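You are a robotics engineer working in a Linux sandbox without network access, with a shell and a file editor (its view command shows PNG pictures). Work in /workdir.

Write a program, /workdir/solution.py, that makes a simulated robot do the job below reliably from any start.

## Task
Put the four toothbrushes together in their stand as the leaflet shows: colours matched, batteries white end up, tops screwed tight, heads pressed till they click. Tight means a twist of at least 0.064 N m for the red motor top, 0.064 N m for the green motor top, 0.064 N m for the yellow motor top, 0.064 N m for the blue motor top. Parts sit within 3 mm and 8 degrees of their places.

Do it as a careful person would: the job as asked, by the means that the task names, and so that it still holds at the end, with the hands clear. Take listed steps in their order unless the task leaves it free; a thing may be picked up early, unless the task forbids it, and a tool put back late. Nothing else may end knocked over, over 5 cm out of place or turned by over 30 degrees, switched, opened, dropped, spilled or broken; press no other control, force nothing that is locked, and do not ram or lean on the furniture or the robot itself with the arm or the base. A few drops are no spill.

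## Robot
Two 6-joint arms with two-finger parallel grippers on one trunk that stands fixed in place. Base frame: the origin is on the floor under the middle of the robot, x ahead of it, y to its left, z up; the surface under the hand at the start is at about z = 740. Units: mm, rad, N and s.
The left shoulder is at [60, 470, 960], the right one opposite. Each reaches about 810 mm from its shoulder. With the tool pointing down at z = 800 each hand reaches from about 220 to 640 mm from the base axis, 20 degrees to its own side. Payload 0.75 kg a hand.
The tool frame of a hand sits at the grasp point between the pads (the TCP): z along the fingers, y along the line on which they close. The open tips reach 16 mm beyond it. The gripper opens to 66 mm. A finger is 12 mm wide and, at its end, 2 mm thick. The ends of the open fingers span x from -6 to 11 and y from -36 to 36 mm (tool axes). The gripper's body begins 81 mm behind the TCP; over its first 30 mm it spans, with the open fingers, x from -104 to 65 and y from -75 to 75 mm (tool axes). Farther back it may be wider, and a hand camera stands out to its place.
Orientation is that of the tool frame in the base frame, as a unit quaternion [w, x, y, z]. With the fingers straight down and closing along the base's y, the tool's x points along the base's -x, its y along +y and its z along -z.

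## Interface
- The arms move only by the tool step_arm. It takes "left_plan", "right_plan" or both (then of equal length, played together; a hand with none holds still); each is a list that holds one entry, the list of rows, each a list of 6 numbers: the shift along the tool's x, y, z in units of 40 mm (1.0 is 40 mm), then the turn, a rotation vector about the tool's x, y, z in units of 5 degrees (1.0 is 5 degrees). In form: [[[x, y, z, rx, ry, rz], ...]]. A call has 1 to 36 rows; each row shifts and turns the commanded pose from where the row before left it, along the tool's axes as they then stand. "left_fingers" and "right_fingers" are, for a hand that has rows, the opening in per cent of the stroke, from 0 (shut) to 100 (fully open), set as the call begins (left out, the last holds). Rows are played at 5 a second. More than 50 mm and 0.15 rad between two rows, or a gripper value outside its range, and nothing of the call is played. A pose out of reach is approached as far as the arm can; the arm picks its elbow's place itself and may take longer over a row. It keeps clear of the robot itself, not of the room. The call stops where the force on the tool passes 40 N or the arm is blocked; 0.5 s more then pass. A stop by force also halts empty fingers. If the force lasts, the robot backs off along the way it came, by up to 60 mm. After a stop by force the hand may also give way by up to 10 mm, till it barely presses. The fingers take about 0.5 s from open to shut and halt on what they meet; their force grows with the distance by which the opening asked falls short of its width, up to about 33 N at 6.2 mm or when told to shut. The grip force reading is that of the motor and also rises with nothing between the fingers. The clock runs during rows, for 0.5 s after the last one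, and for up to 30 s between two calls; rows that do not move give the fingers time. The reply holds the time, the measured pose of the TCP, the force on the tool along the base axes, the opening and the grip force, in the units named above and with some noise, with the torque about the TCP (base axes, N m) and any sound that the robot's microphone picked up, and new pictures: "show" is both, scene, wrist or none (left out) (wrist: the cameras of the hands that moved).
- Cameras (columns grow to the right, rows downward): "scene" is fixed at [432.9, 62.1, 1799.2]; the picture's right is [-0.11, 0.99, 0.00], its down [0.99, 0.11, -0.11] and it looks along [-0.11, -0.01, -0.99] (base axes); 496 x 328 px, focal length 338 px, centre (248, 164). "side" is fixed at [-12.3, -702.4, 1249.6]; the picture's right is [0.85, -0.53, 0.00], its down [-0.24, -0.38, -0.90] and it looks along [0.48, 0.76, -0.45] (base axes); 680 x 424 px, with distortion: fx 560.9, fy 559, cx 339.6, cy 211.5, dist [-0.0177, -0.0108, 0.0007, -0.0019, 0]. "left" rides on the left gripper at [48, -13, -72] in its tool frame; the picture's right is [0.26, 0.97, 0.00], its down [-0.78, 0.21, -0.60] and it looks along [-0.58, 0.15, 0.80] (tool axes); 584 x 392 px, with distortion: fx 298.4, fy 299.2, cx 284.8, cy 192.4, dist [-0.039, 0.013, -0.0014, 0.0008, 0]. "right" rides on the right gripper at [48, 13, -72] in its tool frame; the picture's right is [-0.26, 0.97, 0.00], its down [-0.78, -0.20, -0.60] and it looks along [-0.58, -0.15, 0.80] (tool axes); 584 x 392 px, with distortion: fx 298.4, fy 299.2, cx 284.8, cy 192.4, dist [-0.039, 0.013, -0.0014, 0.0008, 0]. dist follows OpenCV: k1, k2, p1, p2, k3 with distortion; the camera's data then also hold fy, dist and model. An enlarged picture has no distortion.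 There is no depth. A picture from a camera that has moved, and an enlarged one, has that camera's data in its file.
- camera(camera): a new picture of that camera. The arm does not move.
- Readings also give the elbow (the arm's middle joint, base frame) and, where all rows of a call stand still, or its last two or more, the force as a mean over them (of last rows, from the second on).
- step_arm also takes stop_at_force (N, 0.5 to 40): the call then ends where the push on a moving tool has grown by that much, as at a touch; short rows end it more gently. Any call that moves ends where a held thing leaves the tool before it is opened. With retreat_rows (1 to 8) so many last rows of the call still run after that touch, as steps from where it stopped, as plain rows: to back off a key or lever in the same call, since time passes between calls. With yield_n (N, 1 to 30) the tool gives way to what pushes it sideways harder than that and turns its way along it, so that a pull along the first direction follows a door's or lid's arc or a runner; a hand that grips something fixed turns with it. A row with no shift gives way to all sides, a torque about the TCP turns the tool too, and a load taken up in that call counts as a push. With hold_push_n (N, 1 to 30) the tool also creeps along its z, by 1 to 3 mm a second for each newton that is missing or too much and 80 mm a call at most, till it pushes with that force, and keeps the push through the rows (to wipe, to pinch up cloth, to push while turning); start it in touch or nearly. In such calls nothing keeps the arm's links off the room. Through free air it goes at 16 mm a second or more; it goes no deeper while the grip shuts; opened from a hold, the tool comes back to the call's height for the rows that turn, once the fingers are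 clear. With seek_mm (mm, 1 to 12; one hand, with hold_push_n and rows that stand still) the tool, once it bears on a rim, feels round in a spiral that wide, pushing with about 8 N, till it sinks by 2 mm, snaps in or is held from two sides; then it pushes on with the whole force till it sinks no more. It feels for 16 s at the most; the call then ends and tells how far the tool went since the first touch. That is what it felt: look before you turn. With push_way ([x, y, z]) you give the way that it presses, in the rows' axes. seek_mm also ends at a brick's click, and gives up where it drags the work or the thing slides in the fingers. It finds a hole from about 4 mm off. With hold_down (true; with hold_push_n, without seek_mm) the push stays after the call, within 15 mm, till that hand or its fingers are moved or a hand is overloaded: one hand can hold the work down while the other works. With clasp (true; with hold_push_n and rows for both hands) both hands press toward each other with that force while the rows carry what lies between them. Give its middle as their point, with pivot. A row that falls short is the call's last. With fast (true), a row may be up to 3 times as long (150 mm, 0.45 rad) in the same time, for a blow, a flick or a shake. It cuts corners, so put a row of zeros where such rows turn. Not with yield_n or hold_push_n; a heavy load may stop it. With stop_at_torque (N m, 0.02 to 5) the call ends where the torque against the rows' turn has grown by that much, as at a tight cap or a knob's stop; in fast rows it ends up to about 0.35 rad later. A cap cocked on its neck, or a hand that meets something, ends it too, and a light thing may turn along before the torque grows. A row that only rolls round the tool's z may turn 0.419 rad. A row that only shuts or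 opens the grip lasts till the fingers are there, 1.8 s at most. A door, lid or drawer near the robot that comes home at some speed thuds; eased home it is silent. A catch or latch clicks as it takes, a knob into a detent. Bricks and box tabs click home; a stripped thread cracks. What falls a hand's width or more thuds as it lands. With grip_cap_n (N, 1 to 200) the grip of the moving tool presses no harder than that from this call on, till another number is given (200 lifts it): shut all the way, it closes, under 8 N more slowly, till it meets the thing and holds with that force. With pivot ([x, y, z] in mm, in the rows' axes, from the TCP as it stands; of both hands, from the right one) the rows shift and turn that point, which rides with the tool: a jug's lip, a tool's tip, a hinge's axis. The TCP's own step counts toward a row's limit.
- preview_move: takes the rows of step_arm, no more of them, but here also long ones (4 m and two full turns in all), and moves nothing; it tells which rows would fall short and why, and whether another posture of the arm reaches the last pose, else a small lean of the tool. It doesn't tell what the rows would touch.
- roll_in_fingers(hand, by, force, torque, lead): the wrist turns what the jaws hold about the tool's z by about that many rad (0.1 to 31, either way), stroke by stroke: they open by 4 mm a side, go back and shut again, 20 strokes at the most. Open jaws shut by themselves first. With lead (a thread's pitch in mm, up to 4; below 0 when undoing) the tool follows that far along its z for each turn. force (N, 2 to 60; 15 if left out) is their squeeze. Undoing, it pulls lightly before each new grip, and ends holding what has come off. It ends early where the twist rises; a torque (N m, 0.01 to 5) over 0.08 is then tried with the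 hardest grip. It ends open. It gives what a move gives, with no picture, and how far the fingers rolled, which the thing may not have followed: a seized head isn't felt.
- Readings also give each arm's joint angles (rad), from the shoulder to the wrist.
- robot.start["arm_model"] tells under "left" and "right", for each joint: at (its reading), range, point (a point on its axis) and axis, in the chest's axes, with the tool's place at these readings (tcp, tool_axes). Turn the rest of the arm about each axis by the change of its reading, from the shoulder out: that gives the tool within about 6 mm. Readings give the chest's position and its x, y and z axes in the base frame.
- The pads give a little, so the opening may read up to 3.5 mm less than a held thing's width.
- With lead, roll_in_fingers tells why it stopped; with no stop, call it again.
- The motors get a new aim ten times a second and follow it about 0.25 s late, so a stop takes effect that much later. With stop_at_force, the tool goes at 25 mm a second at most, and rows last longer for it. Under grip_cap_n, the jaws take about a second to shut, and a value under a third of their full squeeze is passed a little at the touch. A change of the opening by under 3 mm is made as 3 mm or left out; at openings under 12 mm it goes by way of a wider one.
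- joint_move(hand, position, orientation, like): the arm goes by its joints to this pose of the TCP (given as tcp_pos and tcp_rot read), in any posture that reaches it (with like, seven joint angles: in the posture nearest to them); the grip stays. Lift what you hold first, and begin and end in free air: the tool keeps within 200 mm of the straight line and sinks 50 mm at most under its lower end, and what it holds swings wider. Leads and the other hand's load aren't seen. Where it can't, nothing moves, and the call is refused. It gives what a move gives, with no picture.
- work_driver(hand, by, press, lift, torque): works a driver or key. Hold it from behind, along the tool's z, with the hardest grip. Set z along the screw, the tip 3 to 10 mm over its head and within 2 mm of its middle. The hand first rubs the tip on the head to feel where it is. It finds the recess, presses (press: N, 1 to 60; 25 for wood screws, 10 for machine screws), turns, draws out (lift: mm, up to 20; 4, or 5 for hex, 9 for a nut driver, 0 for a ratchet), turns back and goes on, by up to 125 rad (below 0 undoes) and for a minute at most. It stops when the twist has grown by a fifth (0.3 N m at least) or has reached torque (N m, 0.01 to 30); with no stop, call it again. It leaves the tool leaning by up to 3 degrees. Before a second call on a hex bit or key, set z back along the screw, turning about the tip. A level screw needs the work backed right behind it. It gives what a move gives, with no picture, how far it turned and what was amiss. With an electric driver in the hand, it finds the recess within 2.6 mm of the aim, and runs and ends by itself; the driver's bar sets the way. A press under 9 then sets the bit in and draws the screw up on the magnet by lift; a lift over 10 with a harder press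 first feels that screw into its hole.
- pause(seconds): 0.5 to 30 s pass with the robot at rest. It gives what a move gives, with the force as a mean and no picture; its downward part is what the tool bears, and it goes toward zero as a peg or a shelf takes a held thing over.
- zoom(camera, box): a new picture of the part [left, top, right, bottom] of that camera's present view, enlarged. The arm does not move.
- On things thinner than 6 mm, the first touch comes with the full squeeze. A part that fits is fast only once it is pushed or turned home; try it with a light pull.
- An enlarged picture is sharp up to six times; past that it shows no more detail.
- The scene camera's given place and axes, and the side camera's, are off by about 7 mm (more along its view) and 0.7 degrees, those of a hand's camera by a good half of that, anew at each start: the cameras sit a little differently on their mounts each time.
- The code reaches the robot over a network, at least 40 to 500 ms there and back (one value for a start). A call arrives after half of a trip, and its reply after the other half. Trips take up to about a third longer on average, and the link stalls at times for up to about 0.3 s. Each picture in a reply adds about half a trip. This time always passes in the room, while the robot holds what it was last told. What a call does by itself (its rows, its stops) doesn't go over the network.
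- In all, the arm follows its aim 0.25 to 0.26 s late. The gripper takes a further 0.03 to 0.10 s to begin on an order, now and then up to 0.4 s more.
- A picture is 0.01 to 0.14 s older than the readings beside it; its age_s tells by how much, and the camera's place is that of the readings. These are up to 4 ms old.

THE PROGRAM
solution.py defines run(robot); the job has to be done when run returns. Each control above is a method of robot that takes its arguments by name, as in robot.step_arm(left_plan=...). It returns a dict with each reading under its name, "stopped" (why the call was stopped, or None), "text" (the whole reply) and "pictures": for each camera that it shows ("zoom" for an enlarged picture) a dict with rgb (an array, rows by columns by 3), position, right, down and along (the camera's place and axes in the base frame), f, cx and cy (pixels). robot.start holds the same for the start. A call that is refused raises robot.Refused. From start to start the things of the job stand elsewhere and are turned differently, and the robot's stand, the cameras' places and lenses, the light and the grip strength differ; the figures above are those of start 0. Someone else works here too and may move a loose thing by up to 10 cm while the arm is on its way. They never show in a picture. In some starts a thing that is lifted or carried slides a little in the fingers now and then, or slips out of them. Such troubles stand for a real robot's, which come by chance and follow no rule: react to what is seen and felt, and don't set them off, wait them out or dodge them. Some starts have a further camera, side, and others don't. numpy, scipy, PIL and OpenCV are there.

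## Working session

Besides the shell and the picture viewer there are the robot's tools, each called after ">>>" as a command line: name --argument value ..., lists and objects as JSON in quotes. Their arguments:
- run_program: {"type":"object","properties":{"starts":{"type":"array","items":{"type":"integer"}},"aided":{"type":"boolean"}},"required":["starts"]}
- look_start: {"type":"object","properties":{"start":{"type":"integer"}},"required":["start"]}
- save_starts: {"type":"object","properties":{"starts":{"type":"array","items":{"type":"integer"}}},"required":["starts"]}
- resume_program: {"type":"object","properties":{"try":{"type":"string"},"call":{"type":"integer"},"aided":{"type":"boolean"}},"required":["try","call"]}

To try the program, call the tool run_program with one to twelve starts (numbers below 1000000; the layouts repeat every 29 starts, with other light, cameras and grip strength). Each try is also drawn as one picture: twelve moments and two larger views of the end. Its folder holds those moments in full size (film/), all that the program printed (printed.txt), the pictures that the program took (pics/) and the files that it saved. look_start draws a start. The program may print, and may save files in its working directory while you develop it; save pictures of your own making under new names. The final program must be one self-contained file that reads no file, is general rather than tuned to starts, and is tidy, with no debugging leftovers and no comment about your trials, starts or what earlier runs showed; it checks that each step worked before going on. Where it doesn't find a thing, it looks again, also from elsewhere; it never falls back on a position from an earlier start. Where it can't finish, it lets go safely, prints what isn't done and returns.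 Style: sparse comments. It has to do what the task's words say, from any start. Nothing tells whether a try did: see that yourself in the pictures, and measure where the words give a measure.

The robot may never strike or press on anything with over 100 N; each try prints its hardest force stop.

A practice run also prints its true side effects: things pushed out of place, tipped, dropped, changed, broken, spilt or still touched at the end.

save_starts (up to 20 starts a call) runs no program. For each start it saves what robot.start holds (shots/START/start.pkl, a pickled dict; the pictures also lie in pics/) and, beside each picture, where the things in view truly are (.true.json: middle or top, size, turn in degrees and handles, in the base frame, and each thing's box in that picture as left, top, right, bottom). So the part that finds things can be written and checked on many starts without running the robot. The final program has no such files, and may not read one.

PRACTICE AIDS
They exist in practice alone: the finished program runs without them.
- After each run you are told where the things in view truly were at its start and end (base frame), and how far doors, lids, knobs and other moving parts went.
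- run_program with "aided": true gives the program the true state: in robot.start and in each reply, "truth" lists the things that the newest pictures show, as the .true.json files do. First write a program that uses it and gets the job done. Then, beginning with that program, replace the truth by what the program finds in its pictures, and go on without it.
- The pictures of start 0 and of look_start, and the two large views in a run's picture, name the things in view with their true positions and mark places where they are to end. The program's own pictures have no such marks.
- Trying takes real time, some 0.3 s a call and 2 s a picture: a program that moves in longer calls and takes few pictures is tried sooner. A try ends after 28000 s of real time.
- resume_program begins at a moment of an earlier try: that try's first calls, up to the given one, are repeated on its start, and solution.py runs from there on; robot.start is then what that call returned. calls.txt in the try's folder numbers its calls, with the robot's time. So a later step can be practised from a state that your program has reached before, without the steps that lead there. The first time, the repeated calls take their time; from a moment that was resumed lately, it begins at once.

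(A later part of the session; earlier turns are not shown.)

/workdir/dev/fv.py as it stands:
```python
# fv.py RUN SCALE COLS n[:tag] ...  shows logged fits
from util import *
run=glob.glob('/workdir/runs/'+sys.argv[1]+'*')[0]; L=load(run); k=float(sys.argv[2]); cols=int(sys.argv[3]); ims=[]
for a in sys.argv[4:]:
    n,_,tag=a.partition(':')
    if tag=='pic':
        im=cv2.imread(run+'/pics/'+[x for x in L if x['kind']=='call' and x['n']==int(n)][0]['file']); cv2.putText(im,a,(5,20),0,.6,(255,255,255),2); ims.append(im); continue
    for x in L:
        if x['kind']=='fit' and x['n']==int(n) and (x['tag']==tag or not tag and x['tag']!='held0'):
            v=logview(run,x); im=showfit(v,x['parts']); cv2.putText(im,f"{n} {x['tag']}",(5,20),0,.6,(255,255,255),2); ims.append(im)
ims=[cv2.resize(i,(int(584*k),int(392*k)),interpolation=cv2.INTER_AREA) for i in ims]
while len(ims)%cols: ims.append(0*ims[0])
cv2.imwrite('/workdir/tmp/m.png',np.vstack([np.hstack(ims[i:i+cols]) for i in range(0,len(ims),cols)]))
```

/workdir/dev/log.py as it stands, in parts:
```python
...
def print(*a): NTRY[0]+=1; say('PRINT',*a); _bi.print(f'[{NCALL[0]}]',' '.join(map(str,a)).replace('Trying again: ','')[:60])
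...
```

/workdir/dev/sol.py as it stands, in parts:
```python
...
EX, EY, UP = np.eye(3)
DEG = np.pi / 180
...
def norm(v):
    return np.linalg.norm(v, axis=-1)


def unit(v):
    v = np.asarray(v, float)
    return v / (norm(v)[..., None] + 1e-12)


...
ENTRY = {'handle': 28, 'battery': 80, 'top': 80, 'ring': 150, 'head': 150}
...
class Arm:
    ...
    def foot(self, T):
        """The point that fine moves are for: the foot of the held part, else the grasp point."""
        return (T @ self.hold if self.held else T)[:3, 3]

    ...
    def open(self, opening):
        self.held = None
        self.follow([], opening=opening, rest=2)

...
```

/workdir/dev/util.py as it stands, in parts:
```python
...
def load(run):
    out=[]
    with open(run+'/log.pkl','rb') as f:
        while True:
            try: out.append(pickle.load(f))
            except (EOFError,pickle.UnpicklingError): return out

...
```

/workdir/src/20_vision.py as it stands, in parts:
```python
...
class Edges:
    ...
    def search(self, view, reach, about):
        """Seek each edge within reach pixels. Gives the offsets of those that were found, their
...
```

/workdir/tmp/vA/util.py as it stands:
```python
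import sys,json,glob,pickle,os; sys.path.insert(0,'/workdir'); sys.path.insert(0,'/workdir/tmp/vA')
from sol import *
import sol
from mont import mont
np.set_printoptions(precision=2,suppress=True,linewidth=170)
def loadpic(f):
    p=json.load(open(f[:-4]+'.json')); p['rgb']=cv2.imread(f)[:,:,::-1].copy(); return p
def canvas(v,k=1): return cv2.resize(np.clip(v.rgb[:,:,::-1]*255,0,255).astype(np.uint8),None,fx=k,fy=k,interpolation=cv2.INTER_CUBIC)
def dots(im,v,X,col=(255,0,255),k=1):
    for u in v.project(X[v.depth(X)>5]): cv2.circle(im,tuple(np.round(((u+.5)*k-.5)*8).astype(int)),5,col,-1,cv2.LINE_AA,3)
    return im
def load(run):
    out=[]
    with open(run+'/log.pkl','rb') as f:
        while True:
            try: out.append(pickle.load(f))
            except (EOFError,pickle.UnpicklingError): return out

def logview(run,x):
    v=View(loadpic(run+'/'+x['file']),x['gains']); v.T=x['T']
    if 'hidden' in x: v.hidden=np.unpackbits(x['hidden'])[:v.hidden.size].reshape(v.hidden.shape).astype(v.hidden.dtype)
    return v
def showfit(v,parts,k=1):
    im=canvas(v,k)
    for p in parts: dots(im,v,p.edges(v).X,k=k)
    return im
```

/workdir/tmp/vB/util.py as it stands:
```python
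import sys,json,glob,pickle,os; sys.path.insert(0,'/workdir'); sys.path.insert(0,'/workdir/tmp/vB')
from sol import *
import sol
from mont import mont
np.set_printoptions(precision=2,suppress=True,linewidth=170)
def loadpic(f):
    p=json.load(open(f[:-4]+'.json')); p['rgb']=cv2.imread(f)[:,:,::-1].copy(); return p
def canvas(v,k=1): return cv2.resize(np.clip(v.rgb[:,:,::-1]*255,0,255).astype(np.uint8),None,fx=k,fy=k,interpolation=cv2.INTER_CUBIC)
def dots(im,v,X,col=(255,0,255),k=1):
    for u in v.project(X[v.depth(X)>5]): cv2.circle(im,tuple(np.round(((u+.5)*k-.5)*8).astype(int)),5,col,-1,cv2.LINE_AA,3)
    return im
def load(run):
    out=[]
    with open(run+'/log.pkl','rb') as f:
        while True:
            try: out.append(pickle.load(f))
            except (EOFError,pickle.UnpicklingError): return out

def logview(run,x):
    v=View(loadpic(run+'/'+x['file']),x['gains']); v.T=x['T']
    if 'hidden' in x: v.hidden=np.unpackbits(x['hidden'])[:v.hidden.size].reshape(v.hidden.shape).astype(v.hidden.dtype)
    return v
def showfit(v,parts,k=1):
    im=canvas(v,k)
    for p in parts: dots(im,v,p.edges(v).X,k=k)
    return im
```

View /workdir/tmp/m.png

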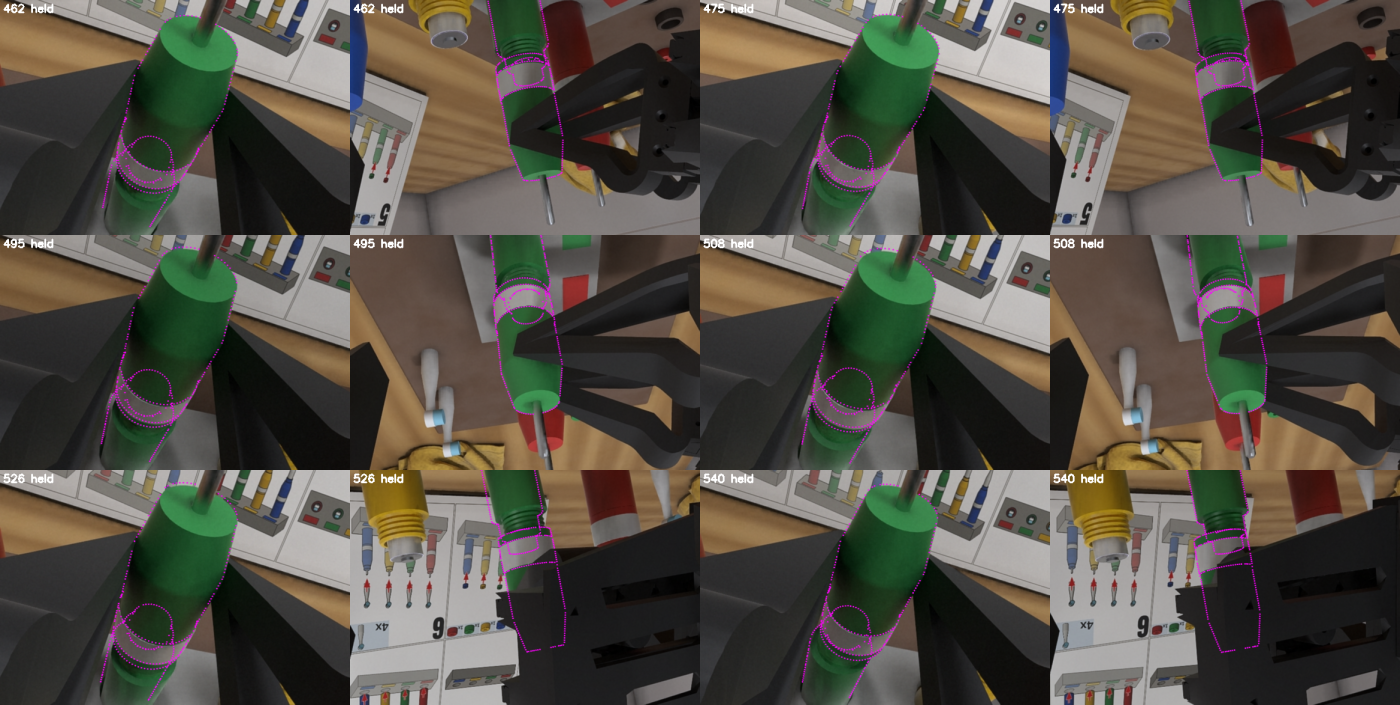

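```bash
cd /workdir && sed -n 1,60p src/55_plans.py && cat > dev/draws.py <<'EOF'
import sys,glob,re
from util import *
for d in sorted(sum((glob.glob(f'/workdir/runs/{a}_start*') for a in sys.argv[2:]),[])):
    try: L=open(d+'/log.txt').read().split('\n')
    except: continue
    kind=None; calls=None
    for i,l in enumerate(L):
        if '===' in l: kind=l.split('===')[1].split()[1]
        if kind!=sys.argv[1]: continue
        if 'draw way' in l: lean=l.split('lean')[1].strip()[:-3]; way=np.array(l.split('way')[1].split('lean')[0].strip()[1:-1].split(),float)
        if 'plan ' in l and 'give' in l: give=l.split('give')[1].split()[0]; side='left' if ' left ' in l else 'right'
        if ' bear 2.5' in l and 'foot' in l:
            calls=calls or {x['n']:x for x in load(d) if x['kind']=='call'}
            n=int(l.split()[0][1:]); foot=np.array(re.search(r'foot \[(.*?)\]',l)[1].split(),float); mv=np.array(re.search(r'moved \[(.*?)\]',l)[1].split(),float)
            r=calls[n]['r']; p=np.array(r[side+'_tcp_pos']); s=1 if side=='left' else -1; rad=unit((p-[60,470*s,0])*[1,1,0]); w=unit(way); c=np.cross(UP,w)*s
            R=Rotation.from_quat(np.roll(r[side+'_tcp_rot'],-1)).as_matrix(); h=lambda v:round(np.arctan2(s*np.cross(rad,v)[2],rad@v)/DEG)
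            ok=foot[2]-ENTRY[kind]<-2.5
            print(d[-3:],n,side[0],'g'+give,'way',h(w),'toolz',h(R[:,2]),'L'+lean,'ok' if ok else 'FAIL',f'along {foot@w:.1f} side {foot@c:.1f} z {foot[2]:.1f} dz {mv[2]:.1f} reach {norm((p-[60,470*s,0])[:2]):.0f}')
EOF
cd dev && python3 draws.py top 038 035
```

```text
# ---------------------------------------------------------------- planning

AMPLE = 25.0
TILTS, SPINS = np.arange(-170, 181, 10) * DEG, np.arange(0, 360, 10) * DEG
# grips: height on the part's axis, how far the finger tips reach past it, spare opening, cost
GRIPS = {'handle': [(58, 10, 10, 0), (58, 6, 10, 0.5), (46, 9, 10, 0.6), (56, 3, 6, 2), (26, 5, 7, 2)],
         'battery': [(36, 6, 10, 0), (35, 3.5, 10, 0.4), (34, 2, 6, 1.5), (20, 3, 7, 2)],
         'top': [(30, 10, 10, 0), (30, 6, 10, 0.5), (37, 7, 8, 1), (30, 3, 6, 2), (11, 4, 6, 2.5)],
         'ring': [(4.4, 5, 10, 0), (4.4, 2.8, 10, 0), (5.2, 1.8, 10, 0.3), (6.2, 0.8, 10, 0.8), (6.2, 1, 5, 2),
                  (3.6, 1.8, 10, 0.6), (2.6, 0.8, 10, 1)],
         'head': [(17, 7, 10, 0), (16, 3.5, 10, 0.6), (17, 5, 6, 1.5)]}
# a part is drawn across its entry with a lean, so that its low edge catches: the lean, and from where to where
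LEAN = {'handle': 7 * DEG, 'battery': 10 * DEG, 'top': -7 * DEG, 'ring': 0, 'head': 0}
DRAW = {'handle': (-1.8, 1.5), 'battery': (-1.8, 5), 'top': (-3, 7), 'ring': (0, 0), 'head': (0, 0)}
# straight moves at a grasp: back along the fingers, and up
PICKING = [(0, 0), (15, 0), (35, 0), (65, 0), (0, 20), (0, 45)]
PLACING = [(0, 0), (0, 20), (0, 45), (0, 70)]


def tool_axes(heading, tilt):
    return rot_z(heading) @ rot_y(-tilt) @ DOWN


def grasp(height, depth, heading, tilt):
    """The tool's pose in the axes of a part."""
    R = tool_axes(heading, tilt)
    return pose(R, np.multiply.outer(height, UP) + (np.asarray(depth)[..., None] - 16) * R[..., 2])


def backed(T, back, up=0):
    return shifted(T, up * UP - back * T[..., :3, 2])


def grasps(kind):
    """All grasps of a part by grip, tilt and spin, their openings and what they cost in themselves."""
    height, depth, spare, cost = np.array(GRIPS[kind]).T[..., None, None]
    G = grasp(height, depth, SPINS, TILTS[:, None])
    cost = cost + np.zeros(G.shape[:3])
    if kind == 'head':
        on_bristles = (np.abs(np.sin(SPINS)) > 0.52) & (np.abs(TILTS)[:, None] < 55 * DEG)
        cost += np.where(on_bristles, np.inf, 2 * np.sin(SPINS) ** 2)
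    return G, WIDTH[kind] + spare.ravel(), cost


class World:
    """Everything that stands on the table."""

    def __init__(self, stand):
        self.stand, self.parts, self.leaflet, self.cloths = stand, [], None, None
        self.brushes = {c: Brush(c, stand.hole(c, FLOOR)) for c in stand.colours}

    def things(self, *without):
        return [t for t in self.parts + list(self.brushes.values()) if t.solids and t not in without]

    def perched(self, part):
        return any(brush.under(part.middle, 18) for brush in self.brushes.values())

    def bare(self, spots):
128 463 r g0 way 1 toolz -50 L7 ok along 1.2 side 0.1 z 75.5 dz -3.4 reach 534
128 547 l g-60 way -88 toolz 64 L7 ok along 2.5 side 1.9 z 76.3 dz -4.3 reach 535
128 640 l g80 way -83 toolz 38 L7 FAIL along 1.1 side 2.4 z 78.9 dz 0.0 reach 579
129 273 r g60 way 94 toolz -59 L7 FAIL along 0.1 side -2.6 z 79.7 dz -0.7 reach 572
129 287 r g60 way 94 toolz -59 L7 ok along 1.7 side -1.7 z 76.2 dz -5.0 reach 571
129 369 l g-80 way -95 toolz 52 L7 ok along 0.0 side 2.0 z 75.8 dz -4.3 reach 488
129 455 l g-50 way -89 toolz 68 L7 ok along 0.3 side 1.4 z 75.8 dz -4.3 reach 530
129 534 r g90 way -80 toolz 32 L7 ok along 1.0 side 1.3 z 75.7 dz -3.6 reach 614
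130 255 r g90 way 92 toolz -48 L7 ok along 1.6 side -1.1 z 76.3 dz -4.1 reach 525
130 331 l g-70 way 89 toolz -58 L7 ok along 1.8 side -1.9 z 75.7 dz -3.9 reach 518
130 413 l g-80 way -85 toolz 49 L7 ok along 1.2 side 1.2 z 75.1 dz -4.8 reach 570
130 500 r g70 way -83 toolz 48 L7 ok along 0.9 side 1.8 z 75.8 dz -4.7 reach 593
132 275 r g10 way -3 toolz -2 L7 FAIL along 0.8 side 0.5 z 80.0 dz 1.8 reach 570
132 290 r g10 way -3 toolz -2 L7 ok along 3.3 side 0.3 z 76.6 dz -5.3 reach 571
132 389 l g-60 way 85 toolz -59 L7 FAIL along 0.8 side -2.1 z 82.8 dz -2.1 reach 563
132 401 l g-60 way 85 toolz -59 L7 FAIL along -0.7 side -0.6 z 81.5 dz -1.3 reach 562
132 420 l g-60 way 85 toolz -59 L7 FAIL along 0.4 side -0.8 z 81.1 dz -1.2 reach 561
132 449 l g10 way -4 toolz -10 L7 FAIL along 0.5 side -0.1 z 79.4 dz -1.2 reach 563
132 461 l g10 way -4 toolz -4 L7 ok along 1.1 side 0.5 z 76.3 dz -2.6 reach 561
133 262 r g10 way -2 toolz 2 L7 ok along 1.2 side 0.4 z 76.0 dz -4.6 reach 574
133 348 l g90 way -94 toolz 42 L7 ok along 1.1 side 1.3 z 76.0 dz -3.2 reach 549
133 435 l g20 way -28 toolz -37 L7 ok along 0.3 side 0.3 z 74.7 dz -4.8 reach 602
133 563 r g90 way -87 toolz 36 L7 FAIL along 0.3 side 3.5 z 81.1 dz 0.2 reach 611
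133 575 r g90 way -87 toolz 36 L7 ok along 0.8 side 0.8 z 76.3 dz -2.5 reach 609
134 276 r g-50 way 87 toolz -59 L7 ok along 1.4 side -1.1 z 75.5 dz -4.4 reach 567
134 355 l g10 way -4 toolz 1 L7 ok along 1.3 side -0.4 z 75.2 dz -3.4 reach 561
134 436 l g20 way 29 toolz 25 L7 ok along 1.2 side -0.9 z 75.7 dz -5.9 reach 603
134 568 r g80 way -87 toolz 36 L7 ok along 2.8 side 1.8 z 76.6 dz -3.7 reach 619
135 266 r g100 way 97 toolz -33 L7 FAIL along -1.0 side -2.0 z 79.3 dz -0.4 reach 560
135 278 r g100 way 96 toolz -34 L7 ok along 3.1 side 0.0 z 75.8 dz -4.4 reach 557
135 355 l g0 way -4 toolz 47 L7 ok along 0.5 side -0.4 z 75.7 dz -3.2 reach 496
135 452 l g-80 way -85 toolz 43 L7 ok along 2.8 side 2.2 z 75.6 dz -4.9 reach 538
135 561 r g60 way -80 toolz 42 L7 FAIL along -2.1 side 3.3 z 79.3 dz -0.3 reach 630
135 573 r g60 way -80 toolz 42 L7 FAIL along -0.9 side 1.2 z 79.4 dz 0.4 reach 628
136 275 r g10 way -2 toolz 3 L7 ok along -0.6 side 0.6 z 76.0 dz -2.6 reach 571
136 369 l g100 way 87 toolz -42 L7 ok along 3.0 side 0.8 z 75.4 dz -4.0 reach 549
136 450 l g-70 way -87 toolz 45 L7 ok along 2.0 side 0.4 z 74.9 dz -5.4 reach 607
136 597 r g-80 way -87 toolz 37 L7 ok along 2.0 side 1.1 z 75.7 dz -3.3 reach 607
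137 250 r g10 way -3 toolz 9 L7 ok along 0.1 side -0.8 z 75.9 dz -2.7 reach 570
137 354 l g110 way -96 toolz 33 L7 ok along 0.6 side 1.6 z 75.7 dz -3.8 reach 553
137 441 l g20 way 28 toolz 24 L7 ok along 1.9 side -0.6 z 75.7 dz -2.6 reach 599
137 571 r g90 way -88 toolz 37 L7 ok along 2.4 side 1.4 z 76.0 dz -5.1 reach 614
138 260 r g10 way -3 toolz -14 L7 ok along 0.9 side 0.2 z 75.9 dz -4.7 reach 569
138 349 l g90 way 83 toolz -38 L7 FAIL along -0.4 side -0.4 z 79.1 dz -0.6 reach 561
138 361 l g90 way 83 toolz -38 L7 ok along 1.3 side -0.4 z 75.2 dz -3.8 reach 562
138 437 l g-80 way -91 toolz 38 L7 ok along 3.5 side 0.8 z 76.3 dz -3.7 reach 588
138 571 r g40 way -89 toolz 45 L7 ok along 1.6 side 2.1 z 76.2 dz -3.1 reach 609
139 304 r g10 way -3 toolz 3 L7 ok along 1.3 side 1.0 z 75.3 dz -3.4 reach 571
139 389 l g40 way 85 toolz -57 L7 FAIL along -0.9 side -1.9 z 78.9 dz -1.0 reach 558
139 401 l g40 way 85 toolz -57 L7 FAIL along -0.8 side -1.8 z 79.6 dz -1.4 reach 558
139 488 l g20 way -61 toolz -30 L7 ok along 3.2 side 0.3 z 75.5 dz -2.6 reach 603
139 636 r g20 way 30 toolz 28 L7 ok along 2.0 side -0.7 z 76.0 dz -3.3 reach 618
140 264 r g10 way -3 toolz -27 L7 ok along 1.3 side 0.9 z 75.9 dz -2.4 reach 571
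140 375 l g-80 way -123 toolz 43 L7 ok along -0.2 side 2.5 z 75.3 dz -4.7 reach 548
140 460 l g-70 way -90 toolz 47 L7 FAIL along -0.6 side 2.1 z 79.2 dz -0.3 reach 592
140 472 l g-70 way -90 toolz 47 L7 FAIL along -0.7 side 2.0 z 79.0 dz -0.4 reach 593
140 492 l g-70 way -90 toolz 47 L7 FAIL along -0.1 side 1.3 z 78.3 dz -1.2 reach 593
140 505 l g-70 way -90 toolz 48 L7 FAIL along -0.1 side 2.0 z 78.7 dz -0.2 reach 593
140 523 l g-70 way -90 toolz 47 L7 FAIL along 0.5 side 0.8 z 79.8 dz -0.5 reach 592
140 537 l g-70 way -89 toolz 48 L7 FAIL along 0.7 side 3.1 z 80.5 dz 0.5 reach 594
140 570 l g50 way -90 toolz 55 L7 FAIL along -0.4 side 2.8 z 78.6 dz -2.0 reach 600
140 582 l g50 way -90 toolz 56 L7 FAIL along -1.2 side 1.6 z 78.6 dz -0.0 reach 600
140 709 r g70 way -90 toolz 48 L7 ok along 2.8 side 1.7 z 76.7 dz -3.1 reach 597
142 280 r g10 way -2 toolz 19 L7 ok along 2.4 side 0.4 z 76.0 dz -5.9 reach 578
143 249 r g10 way 4 toolz -19 L7 ok along 0.8 side 0.8 z 75.1 dz -3.3 reach 573
143 327 l g90 way 87 toolz -61 L7 ok along 1.5 side -1.9 z 75.4 dz -4.2 reach 480
143 407 l g40 way -87 toolz 63 L7 ok along 0.4 side 1.1 z 74.8 dz -4.1 reach 541
143 489 r g-70 way -83 toolz 44 L7 FAIL along 0.5 side 1.3 z 80.6 dz -0.2 reach 603
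143 502 r g-70 way -82 toolz 44 L7 ok along 1.9 side 1.5 z 75.8 dz -4.3 reach 604
146 262 r g110 way 87 toolz -27 L7 ok along 0.9 side -2.6 z 75.3 dz -4.5 reach 564
146 343 r g80 way -87 toolz 37 L7 ok along 1.6 side 1.3 z 75.9 dz -3.7 reach 607
146 481 l g100 way -88 toolz 24 L7 ok along 2.2 side 1.3 z 75.5 dz -4.7 reach 599
146 604 l g-70 way -93 toolz 51 L7 FAIL along -1.3 side 1.3 z 79.1 dz -0.6 reach 565
146 618 l g-70 way -92 toolz 50 L7 FAIL along -0.1 side 1.9 z 79.0 dz -0.0 reach 566
146 638 l g-70 way -92 toolz 50 L7 ok along 1.6 side 1.1 z 74.8 dz -4.2 reach 565
147 255 r g100 way 93 toolz -29 L7 ok along 1.3 side -0.9 z 75.7 dz -4.0 reach 565
147 336 l g-80 way -66 toolz 53 L7 ok along 1.8 side 2.5 z 75.3 dz -4.0 reach 480
147 423 l g10 way -28 toolz -31 L7 ok along -0.9 side 0.3 z 75.4 dz -3.4 reach 532
147 498 r g-70 way -81 toolz 43 L7 FAIL along -0.1 side 2.8 z 79.9 dz 0.3 reach 614
147 510 r g-70 way -81 toolz 43 L7 ok along 1.8 side 1.8 z 76.2 dz -4.0 reach 613
149 284 r g50 way -86 toolz 61 L7 FAIL along -1.1 side 1.3 z 79.0 dz -0.3 reach 572
149 296 r g50 way -86 toolz 60 L7 FAIL along -1.8 side 2.9 z 78.6 dz -1.1 reach 573
149 395 l g-70 way 84 toolz -60 L7 ok along 0.8 side -1.5 z 74.7 dz -5.3 reach 485
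149 490 l g-70 way -88 toolz 55 L7 ok along 0.9 side 2.8 z 76.1 dz -4.0 reach 533
149 569 r g-80 way -82 toolz 43 L7 ok along 1.1 side 1.3 z 76.1 dz -3.8 reach 617
150 254 r g10 way 5 toolz 11 L7 ok along -0.4 side -1.0 z 75.1 dz -5.4 reach 573
150 332 l g70 way 85 toolz -60 L7 ok along 1.3 side -1.3 z 75.1 dz -4.4 reach 486
150 427 l g-10 way -28 toolz -42 L7 ok along 0.1 side 0.9 z 74.1 dz -4.7 reach 536
150 504 r g-70 way -80 toolz 43 L7 FAIL along -0.5 side 3.5 z 78.9 dz -2.5 reach 621
150 519 r g-70 way -80 toolz 43 L7 ok along 1.0 side 2.0 z 76.6 dz -3.2 reach 619
```

```bash
cd /workdir && grep -h "glimpse [a-z]* handle" runs/038_*/log.txt | cut -c1-170 | awk '{ $2=""; print }' | head -50; ./lv 038_start145 60 200 "view\|settle\|align" | cut -c1-200 | tail -50
```

```text
[68  glimpse blue handle True [0.6 0.2 0.1] [ 0.1 -0.1 -0.9] [0.92, 0.61, 0.5, 0.52, 0.71, 0.74]
[90  glimpse red handle True [0.6 0.2 1. ] [ 0.2 0. -11.2] [0.88, 0.64, 0.49, 0.53, 0.73, 0.82]
[118  glimpse green handle True [0.7 0. 0.3] [ 0.3 -0.1 -2. ] [0.94, 0.6, 0.51, 0.56, 0.74, 0.86]
[142  glimpse yellow handle True [ 0.1 0.1 -1.2] [ 0.1 0. -0.2] [0.78, 0.6, 0.58, 0.64, 0.76, 0.61]
[67  glimpse blue handle True [-0.4 -0.1 1.1] [ 0.1 -0.4 -11.4] [0.88, 0.51, 0.25, 0.44, 0.66, 0.61]
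[93  glimpse red handle True [ 2. -0.1 -0.3] [ 0.2 -0.2 11.2] [0.91, 0.17, 0.06, 0.12, 0.75, 0.8]
[117  glimpse green handle True [ 1.6 -0.3 70.1] [ 52.8 171.9 -0.2] [0.42, 0.12, 0.07, 0.0, 0.73, 0.79]
[120  glimpse green handle True [0.4 0.3 0.4] [ 0.4 -0.3 0.3] [0.86, 0.89, 0.5, 0.57, 0.77, 0.73]
[122  glimpse green handle True [ 0.2 -0.7 0.9] [-0.2 0.1 -8.7] [0.92, 0.94, 0.56, 0.63, 0.78, 0.74]
[150  glimpse yellow handle True [ 0.1 -0.1 -0.4] [-0.1 -0.2 0.6] [0.87, 0.85, 0.52, 0.54, 0.67, 0.76]
[65  glimpse blue handle True [-0.4 0. 0.7] [ 0.1 -0.2 -1.5] [0.89, 0.59, 0.44, 0.48, 0.7, 0.62]
[87  glimpse red handle True [0.3 0.2 1.9] [ 0.2 -0. -5.6] [0.83, 0.88, 0.55, 0.53, 0.71, 0.79]
[113  glimpse green handle True [0.2 0.2 2.2] [-0. -0.6 4. ] [0.9, 0.89, 0.35, 0.35, 0.69, 0.75]
[137  glimpse yellow handle True [-0.3 -0.3 -0.5] [-0.2 0. 2.1] [0.86, 0.85, 0.51, 0.53, 0.69, 0.71]
[69  glimpse blue handle True [ 0.8 0. -0.3] [-0. -0.6 -8.3] [0.89, 0.6, 0.5, 0.53, 0.66, 0.69]
[94  glimpse red handle True [-0.8 0.4 -0.4] [0.3 0. 5. ] [0.92, 0.65, 0.57, 0.59, 0.72, 0.8]
[126  glimpse green handle True [ 1.4 -0.4 -1.4] [ 0. -0.3 -0.1] [0.93, 0.56, 0.53, 0.58, 0.76, 0.76]
[66  glimpse blue handle True [0.5 0.1 0.2] [0.2 0. 1.6] [0.88, 0.67, 0.49, 0.55, 0.7, 0.63]
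[88  glimpse red handle True [-1.2 0.1 73.8] [-35.3 176.1 0.4] [0.45, 0.7, 0.42, 0.35, 0.76, 0.82]
[91  glimpse red handle True [ 1.7 -0.1 -0.7] [ -0.1 -0.3 -12.2] [0.92, 0.74, 0.56, 0.59, 0.76, 0.83]
[93  glimpse red handle True [-0.1 0.7 -0.4] [-0. -0. 2.9] [0.93, 0.67, 0.56, 0.61, 0.78, 0.83]
[117  glimpse green handle True [-0.2 0.3 2.1] [ 0.1 -0.3 3.9] [0.95, 0.95, 0.6, 0.61, 0.77, 0.77]
[145  glimpse yellow handle True [ 1.7 0.6 -0.3] [ 0.2 -0.4 -14.1] [0.92, 0.37, 0.22, 0.38, 0.59, 0.64]
[64  glimpse blue handle True [ 1.8 -0.1 -0.3] [ 0. -0.3 -1.4] [0.94, 0.62, 0.56, 0.59, 0.73, 0.8]
[86  glimpse red handle True [-0.6 0.1 0.4] [ 0.1 -0.4 -4.2] [0.89, 0.89, 0.52, 0.56, 0.72, 0.71]
[109  glimpse green handle True [-0.8 0.2 80.7] [-11.6 179.5 0.2] [0.71, 0.68, 0.43, 0.44, 0.78, 0.74]
[112  glimpse green handle True [ 0.2 -0.2 -0.2] [-0.3 -0.2 -0.5] [0.93, 0.94, 0.57, 0.59, 0.75, 0.79]
[115  glimpse green handle True [ 0.9 0.3 -0.3] [-0.1 -0.2 2.6] [0.86, 0.62, 0.47, 0.55, 0.74, 0.82]
[140  glimpse yellow handle True [ 0.3 0.2 -0.9] [ 0. -0.1 -1.6] [0.84, 0.54, 0.54, 0.6, 0.76, 0.84]
[90  glimpse blue handle True [ 0.2 0.3 -0.8] [ 0.2 -0.1 -2. ] [0.93, 0.73, 0.62, 0.68, 0.79, 0.73]
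[115  glimpse red handle True [0.1 0.2 2. ] [ 0.1 0.1 -1.6] [0.84, 0.79, 0.53, 0.52, 0.68, 0.69]
[142  glimpse green handle True [ 1. -0.1 1.3] [ 0.2 -0.1 -4.9] [0.93, 0.95, 0.57, 0.56, 0.76, 0.84]
[164  glimpse yellow handle True [ 0.4 0. -1. ] [-0.3 0.1 -1.6] [0.9, 0.5, 0.5, 0.53, 0.63, 0.77]
[66  glimpse blue handle True [-0.7 0.3 -0.9] [ 0.1 -0. 9.1] [0.89, 0.53, 0.44, 0.3, 0.67, 0.59]
[88  glimpse red handle True [ 0.1 -0.1 -0.5] [-0.1 -0.6 -3.9] [0.86, 0.6, 0.45, 0.5, 0.69, 0.68]
[110  glimpse green handle True [-0.6 0.2 0.3] [0.1 0.3 9.1] [0.91, 0.53, 0.53, 0.65, 0.78, 0.78]
[135  glimpse yellow handle True [ 0.5 0.2 -1. ] [ -0.3 0.1 -12. ] [0.79, 0.58, 0.52, 0.54, 0.68, 0.64]
[153 429s]  put_away
[153 429s]   !! put_away there is no place for the yellow handle
[153 429s]  put_away
[153 429s]   !! put_away there is no place for the yellow handle
[153 429s] === MOUNT handle yellow brush
[153 429s]  !! mount a hand is not free
[153 429s] PRINT Trying again: a hand is not free.
[153 429s] let_go
[153 429s]  put_away
[153 429s]   !! put_away there is no place for the yellow handle
[153 429s]  put_away
[153 429s]   !! put_away there is no place for the yellow handle
[153 429s]  put_away
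[153 429s]   !! put_away there is no place for the yellow handle
[153 429s] === MOUNT handle yellow brush
[153 429s]  !! mount a hand is not free
[153 429s] PRINT Trying again: a hand is not free.
[153 429s] let_go
[153 429s]  put_away
[153 429s]   !! put_away there is no place for the yellow handle
[153 429s]  put_away
[153 429s]   !! put_away there is no place for the yellow handle
[153 429s]  put_away
[153 429s]   !! put_away there is no place for the yellow handle
[153 429s] === MOUNT handle yellow brush
[153 429s]  !! mount a hand is not free
[153 429s] PRINT Trying again: a hand is not free.
[153 429s] let_go
[153 429s]  put_away
[153 429s]   !! put_away there is no place for the yellow handle
[153 429s]  put_away
[153 429s]   !! put_away there is no place for the yellow handle
[153 429s]  put_away
[153 429s]   !! put_away there is no place for the yellow handle
[153 429s] === MOUNT handle yellow brush
[153 429s]  !! mount a hand is not free
[153 429s] PRINT Giving up: a hand is not free.
[153 429s] let_go
[153 429s]  put_away
[153 429s]   !! put_away there is no place for the yellow handle
[153 429s]  put_away
[153 429s]   !! put_away there is no place for the yellow handle
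[153 429s]  put_away
[153 429s]   !! put_away there is no place for the yellow handle
[153 429s] PRINT Stopped: a step failed every time.
[153 429s] PRINT Not done on the blue brush: battery, top, ring, head.
[153 429s] PRINT Not done on the yellow brush: handle, battery, top, ring, head.
[153 429s] PRINT Not done on the green brush: battery, top, ring, head.
[153 429s] PRINT Not done on the red brush: battery, top, ring, head.
[155 443s] END wall 1421.04 cpu 78.18
```

```bash
cd /workdir && grep -v "view\|settle" runs/038_start145/log.txt | awk -F'[][ ]' '$2>126 && $2<=153' | head -32 | cut -c1-220; python3 dev/fv.py 038_start145 0.6 4 138:held 143:held 147:held 148:held 149:held 150:held 151:held 152:held 153:held 2>&1 | tail -3
```

```text
[129 362s]  measure yellow handle True moved [0.9 1.2 0.1] tilt 1 nudge [0.  0.  0.5] [0.8, 0.7, 0.3, 0.34, 0.67, 0.49, 0.58, 0.68] 
[129 362s]  plan yellow handle right cost 2.49 take 10 give 10 open 35.80 tip s 48.15 
[132 370s]  closed 24.30 31.30
[133 372s]  insert
[134 378s]   offer
[134 378s]    draw way [ 0.7 -0.7  0. ] lean 7.00
[135 386s]    watch left from [-111.  230.   58.]
[136 386s]    held True foot [ 1.  -0.9  0.7] turn [-1.1 -0.8  0. ] [0.86, 0.7, 0.64] [0.65, 0.57] 
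[136 386s]    draw way [ 0.7 -0.7  0. ] lean 7.00
[140 390s]    held True foot [ 0.3 -1.5 -0.8] turn [-0.4  0.2  0. ] [0.86, 0.66, 0.59] [0.53, 0.62] 
[146 404s]    bear 2.50  moved [-2.6  3.8 -1.6] foot [ 2.7  0.9 26.6] F [-1.3, -1.8, 3.4] Tq [0.29, -0.17, -0.05]
[147 421s]     > ['the right tool went since the first touch: [0.1, -4.7, -4.6]']
[147 421s]    bear 4 3 moved [-0.1 -4.7 -4.8] foot [ 0.7 -4.8 21.8] F [-7.4, -8.5, 9.0] Tq [-0.05, 0.04, 0.01]
[152 426s]    held True foot [  6.2 -12.1  72.4] turn [  4.1 175.3  37.8] [0.4, 0.67, 0.69] [0.7, 0.67] 
[152 426s]    !! offer the straight way is out of reach
[152 426s]   !! insert the straight way is out of reach
[152 426s]  !! mount the straight way is out of reach
[152 426s] PRINT Trying again: the straight way is out of reach.
[152 426s] let_go
[153 429s]  put_away
[153 429s]   !! put_away there is no place for the yellow handle
[153 429s]  put_away
[153 429s]   !! put_away there is no place for the yellow handle
[153 429s]  put_away
[153 429s]   !! put_away there is no place for the yellow handle
[153 429s] === MOUNT handle yellow brush
[153 429s]  !! mount a hand is not free
[153 429s] PRINT Trying again: a hand is not free.
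[153 429s] let_go
[153 429s]  put_away
[153 429s]   !! put_away there is no place for the yellow handle
[153 429s]  put_away
```

View /workdir/tmp/m.png

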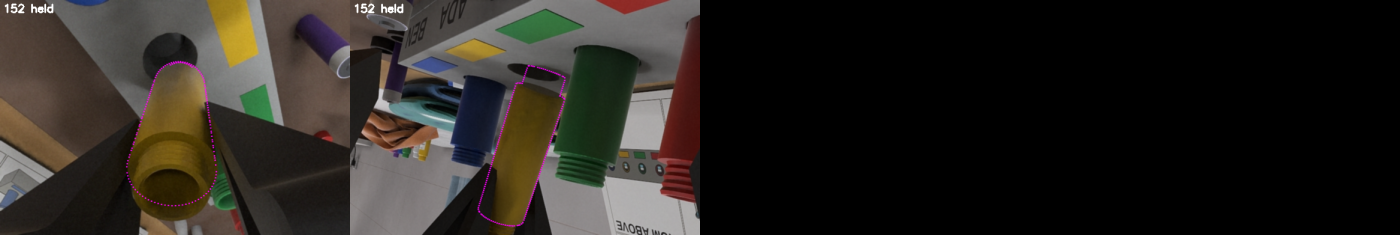

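```bash
cd /workdir && sed -n 60,195p src/55_plans.py
```

```text
    def bare(self, spots):
        """The spots of the table that neither a cloth nor the leaflet covers."""
        X = spots + TABLE * UP
        return spots[(self.cloths.distance(X) > 8) & (self.leaflet.distance(X) > 8)]

    def fixtures(self, X):
        """The distance from the wall at the table's left end and from the robot's platform and bases."""
        x, y, z = np.moveaxis(X, -1, 0)
        return np.min([590 - apply(inv(self.stand.T), X)[..., 1], np.maximum(x - 200, z - 845),
                       np.maximum(np.hypot(x - 60, np.abs(y) - 470) - 105, z - 1000)], 0)

    def room(self, T, balls, skip=(), other=None, ground=True):
        """The room that balls leave as they ride with each of the poses T. other are more balls."""
        X, r = apply(T, balls[:, :3]), balls[:, 3]
        room = np.full(X.shape[:-1], AMPLE)
        if ground and len(X):
            room = np.min([room, (self.stand.distance(X) - r) * np.where(r < 4.5, 8, 1), self.fixtures(X) - r], 0)
        if self.leaflet and len(X):
            soft = self.cloths.distance(X) - r
            room = np.min([room, self.leaflet.distance(X) - r + 2, 4 + np.maximum(soft, soft / 6)], 0)
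        low, high = X.min((0, 1), initial=np.inf), X.max((0, 1), initial=-np.inf)
        for thing in self.things(*skip):
            middle, reach = thing.middle, thing.length / 2 + 8 + AMPLE
            if norm(middle - np.clip(middle, low, high)) < reach + r.max():
                near = norm(X - middle) < reach + r
                steady = 2 * (abs(thing.axis[2]) < 0.5)
                room[near] = np.minimum(room[near], thing.distance(X[near]) - (near * r)[near] + steady)
        for ball in () if other is None else other:
            if norm(ball[:3] - np.clip(ball[:3], low, high)) < AMPLE + ball[3] + r.max():
                room = np.minimum(room, norm(X - ball[:3]) - r - ball[3] - 3)
        return room.min(-1)

    def cost(self, arm, T, opening, moves, skip=(), other=None, margin=0):
        """How awkward tool poses are for an arm, with the straight moves that start at them."""
        shape, T = T.shape[:-2], T.reshape(-1, 4, 4)
        cost, balls = np.full(len(T), np.inf), hand_balls(opening, arm.sign)
        q, slack = arm.solve_all(T)
        good = np.flatnonzero((slack > 0.03) & (T[:, 2, 2] < 0.4))
        room, least = np.full(len(T), AMPLE), np.full(len(T), 0.5)
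        for move in moves:
            moved = backed(T[good], *move)
            there, spare = arm.solve_all(moved)
            room[good] = np.minimum(room[good], self.room(moved, balls, skip, other) - margin)
            least[good] = np.minimum(least[good], spare)
            good = good[(spare > 0.01) & (np.abs(there - q[good]).max(-1) < 1) & (room[good] > -1.5)]
        tight = 8 / np.maximum(room[good], 1.5) + 4 * np.maximum(1.5 - room[good], 0)
        cramped = 0.08 / np.minimum(slack[good], 0.5) + 0.04 / least[good] + 100 * np.maximum(0.08 - slack[good], 0)
        cost[good] = (tight + cramped + 0.15 * np.abs(q[good, 3]) + 0.05 * np.abs(q[good, 5])
                      + 0.4 / (q[good, 2] - 0.19) ** 2 + 1 + T[good, 2, 2])
        return cost.reshape(shape)


# an arm takes a part with one grasp; at the goal, the same grasp may have another spin
Move = namedtuple('Move', 'cost arm take give opening goal final')
# an arm turns a top clockwise through these tool poses, given in the axes of the brush
Stroke = namedtuple('Stroke', 'cost arm poses sweep')


class Planner:
    """Plans how a part gets to a goal, if need be by way of a place where the grip is changed."""

    def __init__(self, world, arms, part, avoid=()):
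        self.world, self.arms, self.part = world, arms, part
        self.G, self.openings, self.own = grasps(part.kind)
        for G in avoid:
            self.own = self.own + 3 * (norm(self.G[..., :3, 2] - G[:3, 2]) < 0.3)

    def costs(self, arm, T, moves):
        return np.array([self.world.cost(arm, T @ G, opening, moves, [self.part])
                         for G, opening in zip(self.G, self.openings)])

    def taking(self, arm):
        """A grasp is better near the present posture, and where it cannot pinch a cloth."""
        T, side = self.part.T @ self.G, WIDTH[self.part.kind] / 2 + 3
        tips = apply(T, [(x, y, 16) for x in (-6, 6) for y in (-side, side)])
        pinch = ramp(self.world.cloths.distance(tips), 28, 0) * (1 + ramp(tips[..., 2], TABLE + 14, TABLE + 3))
        way = np.abs(arm.solve_all(T)[0] - arm.q).max(-1)
        return self.costs(arm, self.part.T, PICKING) + 1.5 * pinch.sum(-1) + np.minimum(way, 0.6)

    def seating(self, arm, goal):
        """Grasps are better from above, and where the camera sees the part's foot."""
        camera = self.G @ arm.camera
        foot = apply(inv(camera), np.zeros(3))
        return (self.costs(arm, goal, PLACING) + (TILTS[:, None] / 1.1) ** 2
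                + ramp(-foot[..., 1] / np.maximum(foot[..., 2], 1), 0.4, 0.6)
                + 1.5 * ramp(unit(camera[..., :3, 3])[..., 2], 0.96, 0.99))

    def pair(self, arm, taking, giving, goal):
        if self.part.kind == 'head':
            total = taking + giving + self.own
            take = give = np.unravel_index(total.argmin(), total.shape)
        else:
            total = (taking + self.own).min(-1) + giving.min(-1)
            grip = np.unravel_index(total.argmin(), total.shape)
            take, give = (*grip, (taking + self.own)[grip].argmin()), (*grip, giving[grip].argmin())
        return Move(total.min(), arm, self.G[take], self.G[give], self.openings[take[0]], goal, True)

    def rest_poses(self):
        """Poses on free spots of the mat and the table where the part could be set down."""
        stand, part = self.world.stand, self.part
        spots = grid((290, 520), (-400, 400), 10)
        spots[:, 2] = stand.ground(spots)
        disc = around(0 * UP, 60, 10)
        disc = disc[norm(disc) < part.length / 2 + 15]
        spots = spots[(np.ptp(stand.ground(spots[:, None] + disc), axis=1) == 0) & (spots[:, 2] < DECK)]
        free = np.min([stand.distance(spots + 70 * UP), self.world.cloths.distance(spots)]
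                      + [thing.distance(spots + 10 * UP) for thing in self.world.things(part)], 0)
        score = (np.minimum(free, 90) + 8 * np.minimum(stand.distance(spots[:, None] + disc + 9 * UP).min(1), 9)
                 - 0.05 * norm(spots - part.middle) - 0.2 * np.abs(spots[:, 0] - 380) + 2 * (spots[:, 2] - TABLE))
        yaws = rot_z(np.arange(0, 360, 45) * DEG)
        turns = [np.eye(3), *yaws @ rot_y(np.pi / 2)]
        if part.kind == 'head':
            turns = [*yaws, *yaws @ part.T[:3, :3]][:16 if part.axis[2] < 0.9 else 8]
        hull = Part(part.kind, part.colour, np.eye(4)).hull() - part.length / 2 * UP
        for _ in range(4):
            spot = spots[score.argmax()]
            score[norm(spots - spot) < 130] -= 1000
            for R in turns:
                yield pose(R, spot - (hull @ R[2]).min() * UP - part.length / 2 * R[:, 2])

    def plan(self, goal):
        takings = {arm: self.taking(arm) for arm in self.arms}
        seatings = {arm: self.seating(arm, goal) for arm in self.arms}
        best = min((self.pair(arm, takings[arm], seatings[arm], goal) for arm in self.arms), key=by_cost)
        least = min((cost + self.own).min() for cost in takings.values()) + 7
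        for count, T in enumerate(self.rest_poses()):
            if best.cost < least + count / 3:
                break
            there = {arm: self.costs(arm, T, PICKING) for arm in self.arms}
            first = min((self.pair(arm, takings[arm], there[arm], T) for arm in self.arms), key=by_cost)
            then = min(self.pair(arm, there[arm], seatings[arm], goal).cost for arm in self.arms)
            raising = min((there[arm] + self.own)[:, np.abs(TILTS) < 1.1].min() for arm in self.arms)
            first = first._replace(cost=first.cost + min(then, 30 + raising, 50) + 0.5 * (T[2, 2] < 0.5), final=False)
            best = min(best, first, key=by_cost)
        return best
```

```bash
cd /workdir && ./lv 038_start140 318 372 "view\|settle\|align" | cut -c1-200 | head -50; echo; ./lv 038_start143 725 790 "view\|settle\|align" | cut -c1-200 | head -50
```

```text
[319 824s] plan red top left cost 12.88 take -80 give -80 open 32.00 tip s 10.31 
[319 824s] === MOUNT top red brush
[319 824s]  plan red top left cost 12.88 take -80 give -80 open 32.00 tip s 10.31 
[322 837s]  measure red top True moved [-0.3 -1.8  0.4] tilt 89 nudge [0.  0.  1.1] [0.89, 0.89, 0.89, 0.89, 0.89, 0.89, 0.89, 0.89] 
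[322 837s]  plan red top left cost 12.27 take -80 give -80 open 32.00 tip s 10.31 
[330 851s]  closed 25.50 33.10
[331 854s]  > ['stopped in row 4 (left hand): the held thing left the tool; the commanded pose is now the measured one']
[331 854s]  !! mount stopped in row 4 (left hand): the held thing left the tool; the commanded pose is now the measured one
[331 854s] PRINT Trying again: stopped in row 4 (left hand): the held thing left the tool; the commanded pose is now the measured one.
[331 854s] let_go
[332 856s] === MOUNT top red brush
[332 856s]  survey
[354 917s]  found 11 of 11 yellow top[ 611 -251  753]t92 green top[515 309 764]t88 red top[617 369 754]t89 head[ 560 -215  785]t0 head[557 193 785]t0 head[ 559 -158  785]t0 head[557 253 785]t0 blue ri
[354 917s]  plan red top left cost 11.87 take -80 give -80 open 32.00 tip s 10.31 
[356 945s]  measure red top True moved [-2.9  1.3  0.7] tilt 88 nudge [0.  0.  1.6] [0.88, 0.88, 0.39, 0.88, 0.88, 0.88, 0.88, 0.89] 
[356 945s]  plan red top left cost 11.79 take -80 give -80 open 32.00 tip s 10.31 
[361 956s]  closed 25.20 32.80
[362 958s]  insert
[363 965s]   offer
[363 965s]    draw way [-1.  -0.3  0. ] lean 7.00
[364 971s]    watch right from [-108. -216.   94.]
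[365 971s]    held True foot [-0.1  0.3 -1.6] turn [1.6 2.2 0. ] [0.86] [0.86, 0.75] 
[365 971s]    draw way [-1.  -0.3  0. ] lean 7.00
[369 975s]    held True foot [-1.3 -1.  -1.7] turn [ 0.  -0.1  0. ] [0.91] [0.84, 0.92] 

[725 1831s]    held True foot [ 1.4 -0.1 -2.4] turn [-0.2 -0.   0. ] [0.82, 0.49, 0.74, 0.72, 0.45, 0.49] [0.42, 0.68] 
[725 1831s]    draw way [0.7 0.7 0. ] lean 0.00
[728 1834s]    held True foot [ 0.1 -0.2 -0.5] turn [ 0.  -0.1 -0.4] [0.9, 0.56, 0.9, 0.84, 0.53, 0.6] [0.49, 0.84] 
[732 1842s]    bear 2.50  moved [ 0.7 -0.4 -4.8] foot [  0.6  -0.6 144.9] F [1.8, -1.9, 7.7] Tq [0.13, 0.2, 0.0]
[739 1851s]  press False [ -1.1   1.6 -15.3]
[742 1855s]   glimpse head True [-0.1  0.3  4.7] [0.2 0.3 1.9] [0.87, 0.87, 0.87, 0.73, 0.84, 0.86, 0.87, 0.8, 0.78] 
[744 1866s]   watch left from [ 13. 176.  74.]
[745 1866s]   glimpse head True [ 0.  -0.2  4.4] [-0.1  0.3  0.5] [0.81, 0.81, 0.49, 0.42, 0.64, 0.79, 0.79, 0.64, 0.63] 
[745 1866s]  inspect red brush False
[745 1866s]  !! mount the head is not in its place
[745 1866s] PRINT Trying again: the head is not in its place.
[745 1866s] let_go
[745 1866s] === MOUNT head red brush
[746 1874s]   watch left from [-146. -107.   41.]
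[747 1874s]   glimpse head True [0.1 0.  4. ] [ 0.4  0.2 -0.1] [0.77, 0.77, 0.39, 0.2, 0.66, 0.77, 0.77, 0.49, 0.49] 
[747 1874s]  inspect red brush False
[747 1874s]  plan head left cost 3.69 take 20 give 20 open 24.10 tip s 10.42 
[749 1880s]  measure head True moved [-0.1 -1.   0.6] tilt 0 nudge [-1.1 -0.1  0.4] [0.74, 0.73, 0.61, 0.13, 0.67, 0.47, 0.73, 0.75] 
[749 1880s]  plan head left cost 3.40 take 20 give 20 open 24.10 tip s 10.42 
[752 1888s]  closed 13.00 28.40
[752 1888s]  straighten [-0.1  0.8] 0
[759 1897s]   > ['heard: snap']
[760 1899s]  press True [-0.9  0.7 -7. ]
[764 1912s]   watch right from [ -48. -169.   66.]
[765 1912s]   glimpse head True [-0.1  0.3 -0.7] [ 0.3 -0.3  0.2] [0.87, 0.87, 0.38, 0.16, 0.65, 0.74, 0.87, 0.65, 0.58] 
[765 1912s]  inspect red brush True
[765 1912s] plan head left cost 3.34 take 10 give 10 open 24.10 tip s 10.11 
[765 1912s] === MOUNT head green brush
[765 1912s]  plan head left cost 3.34 take 10 give 10 open 24.10 tip s 10.11 
[768 1925s]  measure head True moved [ 1.3 -2.3  0.1] tilt 1 nudge [ 0.  0. -2.] [0.95, 0.86, 0.57, 0.09, 0.15, 0.55, 0.95, 0.59] 
[768 1925s]  plan head left cost 3.33 take 10 give 10 open 24.10 tip s 10.11 
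[770 1931s]  measure head True moved [ 0.7  0.1 -0. ] tilt 1 nudge [ 0.   0.  -1.4] [0.9, 0.22, 0.88, 0.88, 0.43, 0.25, 0.22, 0.89] 
[770 1931s]  plan head left cost 2.91 take 10 give 10 open 24.10 tip s 10.11 
[774 1940s]  closed 13.10 27.90
[775 1941s]  insert
[776 1945s]   offer
[776 1945s]    draw way [-0.7 -0.7  0. ] lean 0.00
[777 1950s]    watch right from [ -68. -229.   97.]
[778 1950s]    held True foot [ 0.4  0.1 -0.7] turn [ 0.2  1.7 -0.4] [0.88, 0.52, 0.84, 0.86, 0.55, 0.62] [0.59, 0.64] 
[778 1950s]    draw way [-0.7 -0.7  0. ] lean 0.00
[781 1954s]    held True foot [-0.4 -0.1 -0.4] turn [-0.1  0.2 -0. ] [0.92, 0.63, 0.93, 0.9, 0.6, 0.67] [0.6, 0.81] 
[786 1962s]    bear 2.50  moved [ 0.7 -0.8 -2.7] foot [  0.1  -0.8 145.4] F [0.2, -0.5, 5.5] Tq [-0.03, 0.07, 0.02]
[790 1968s]   > ['heard: snap']
```

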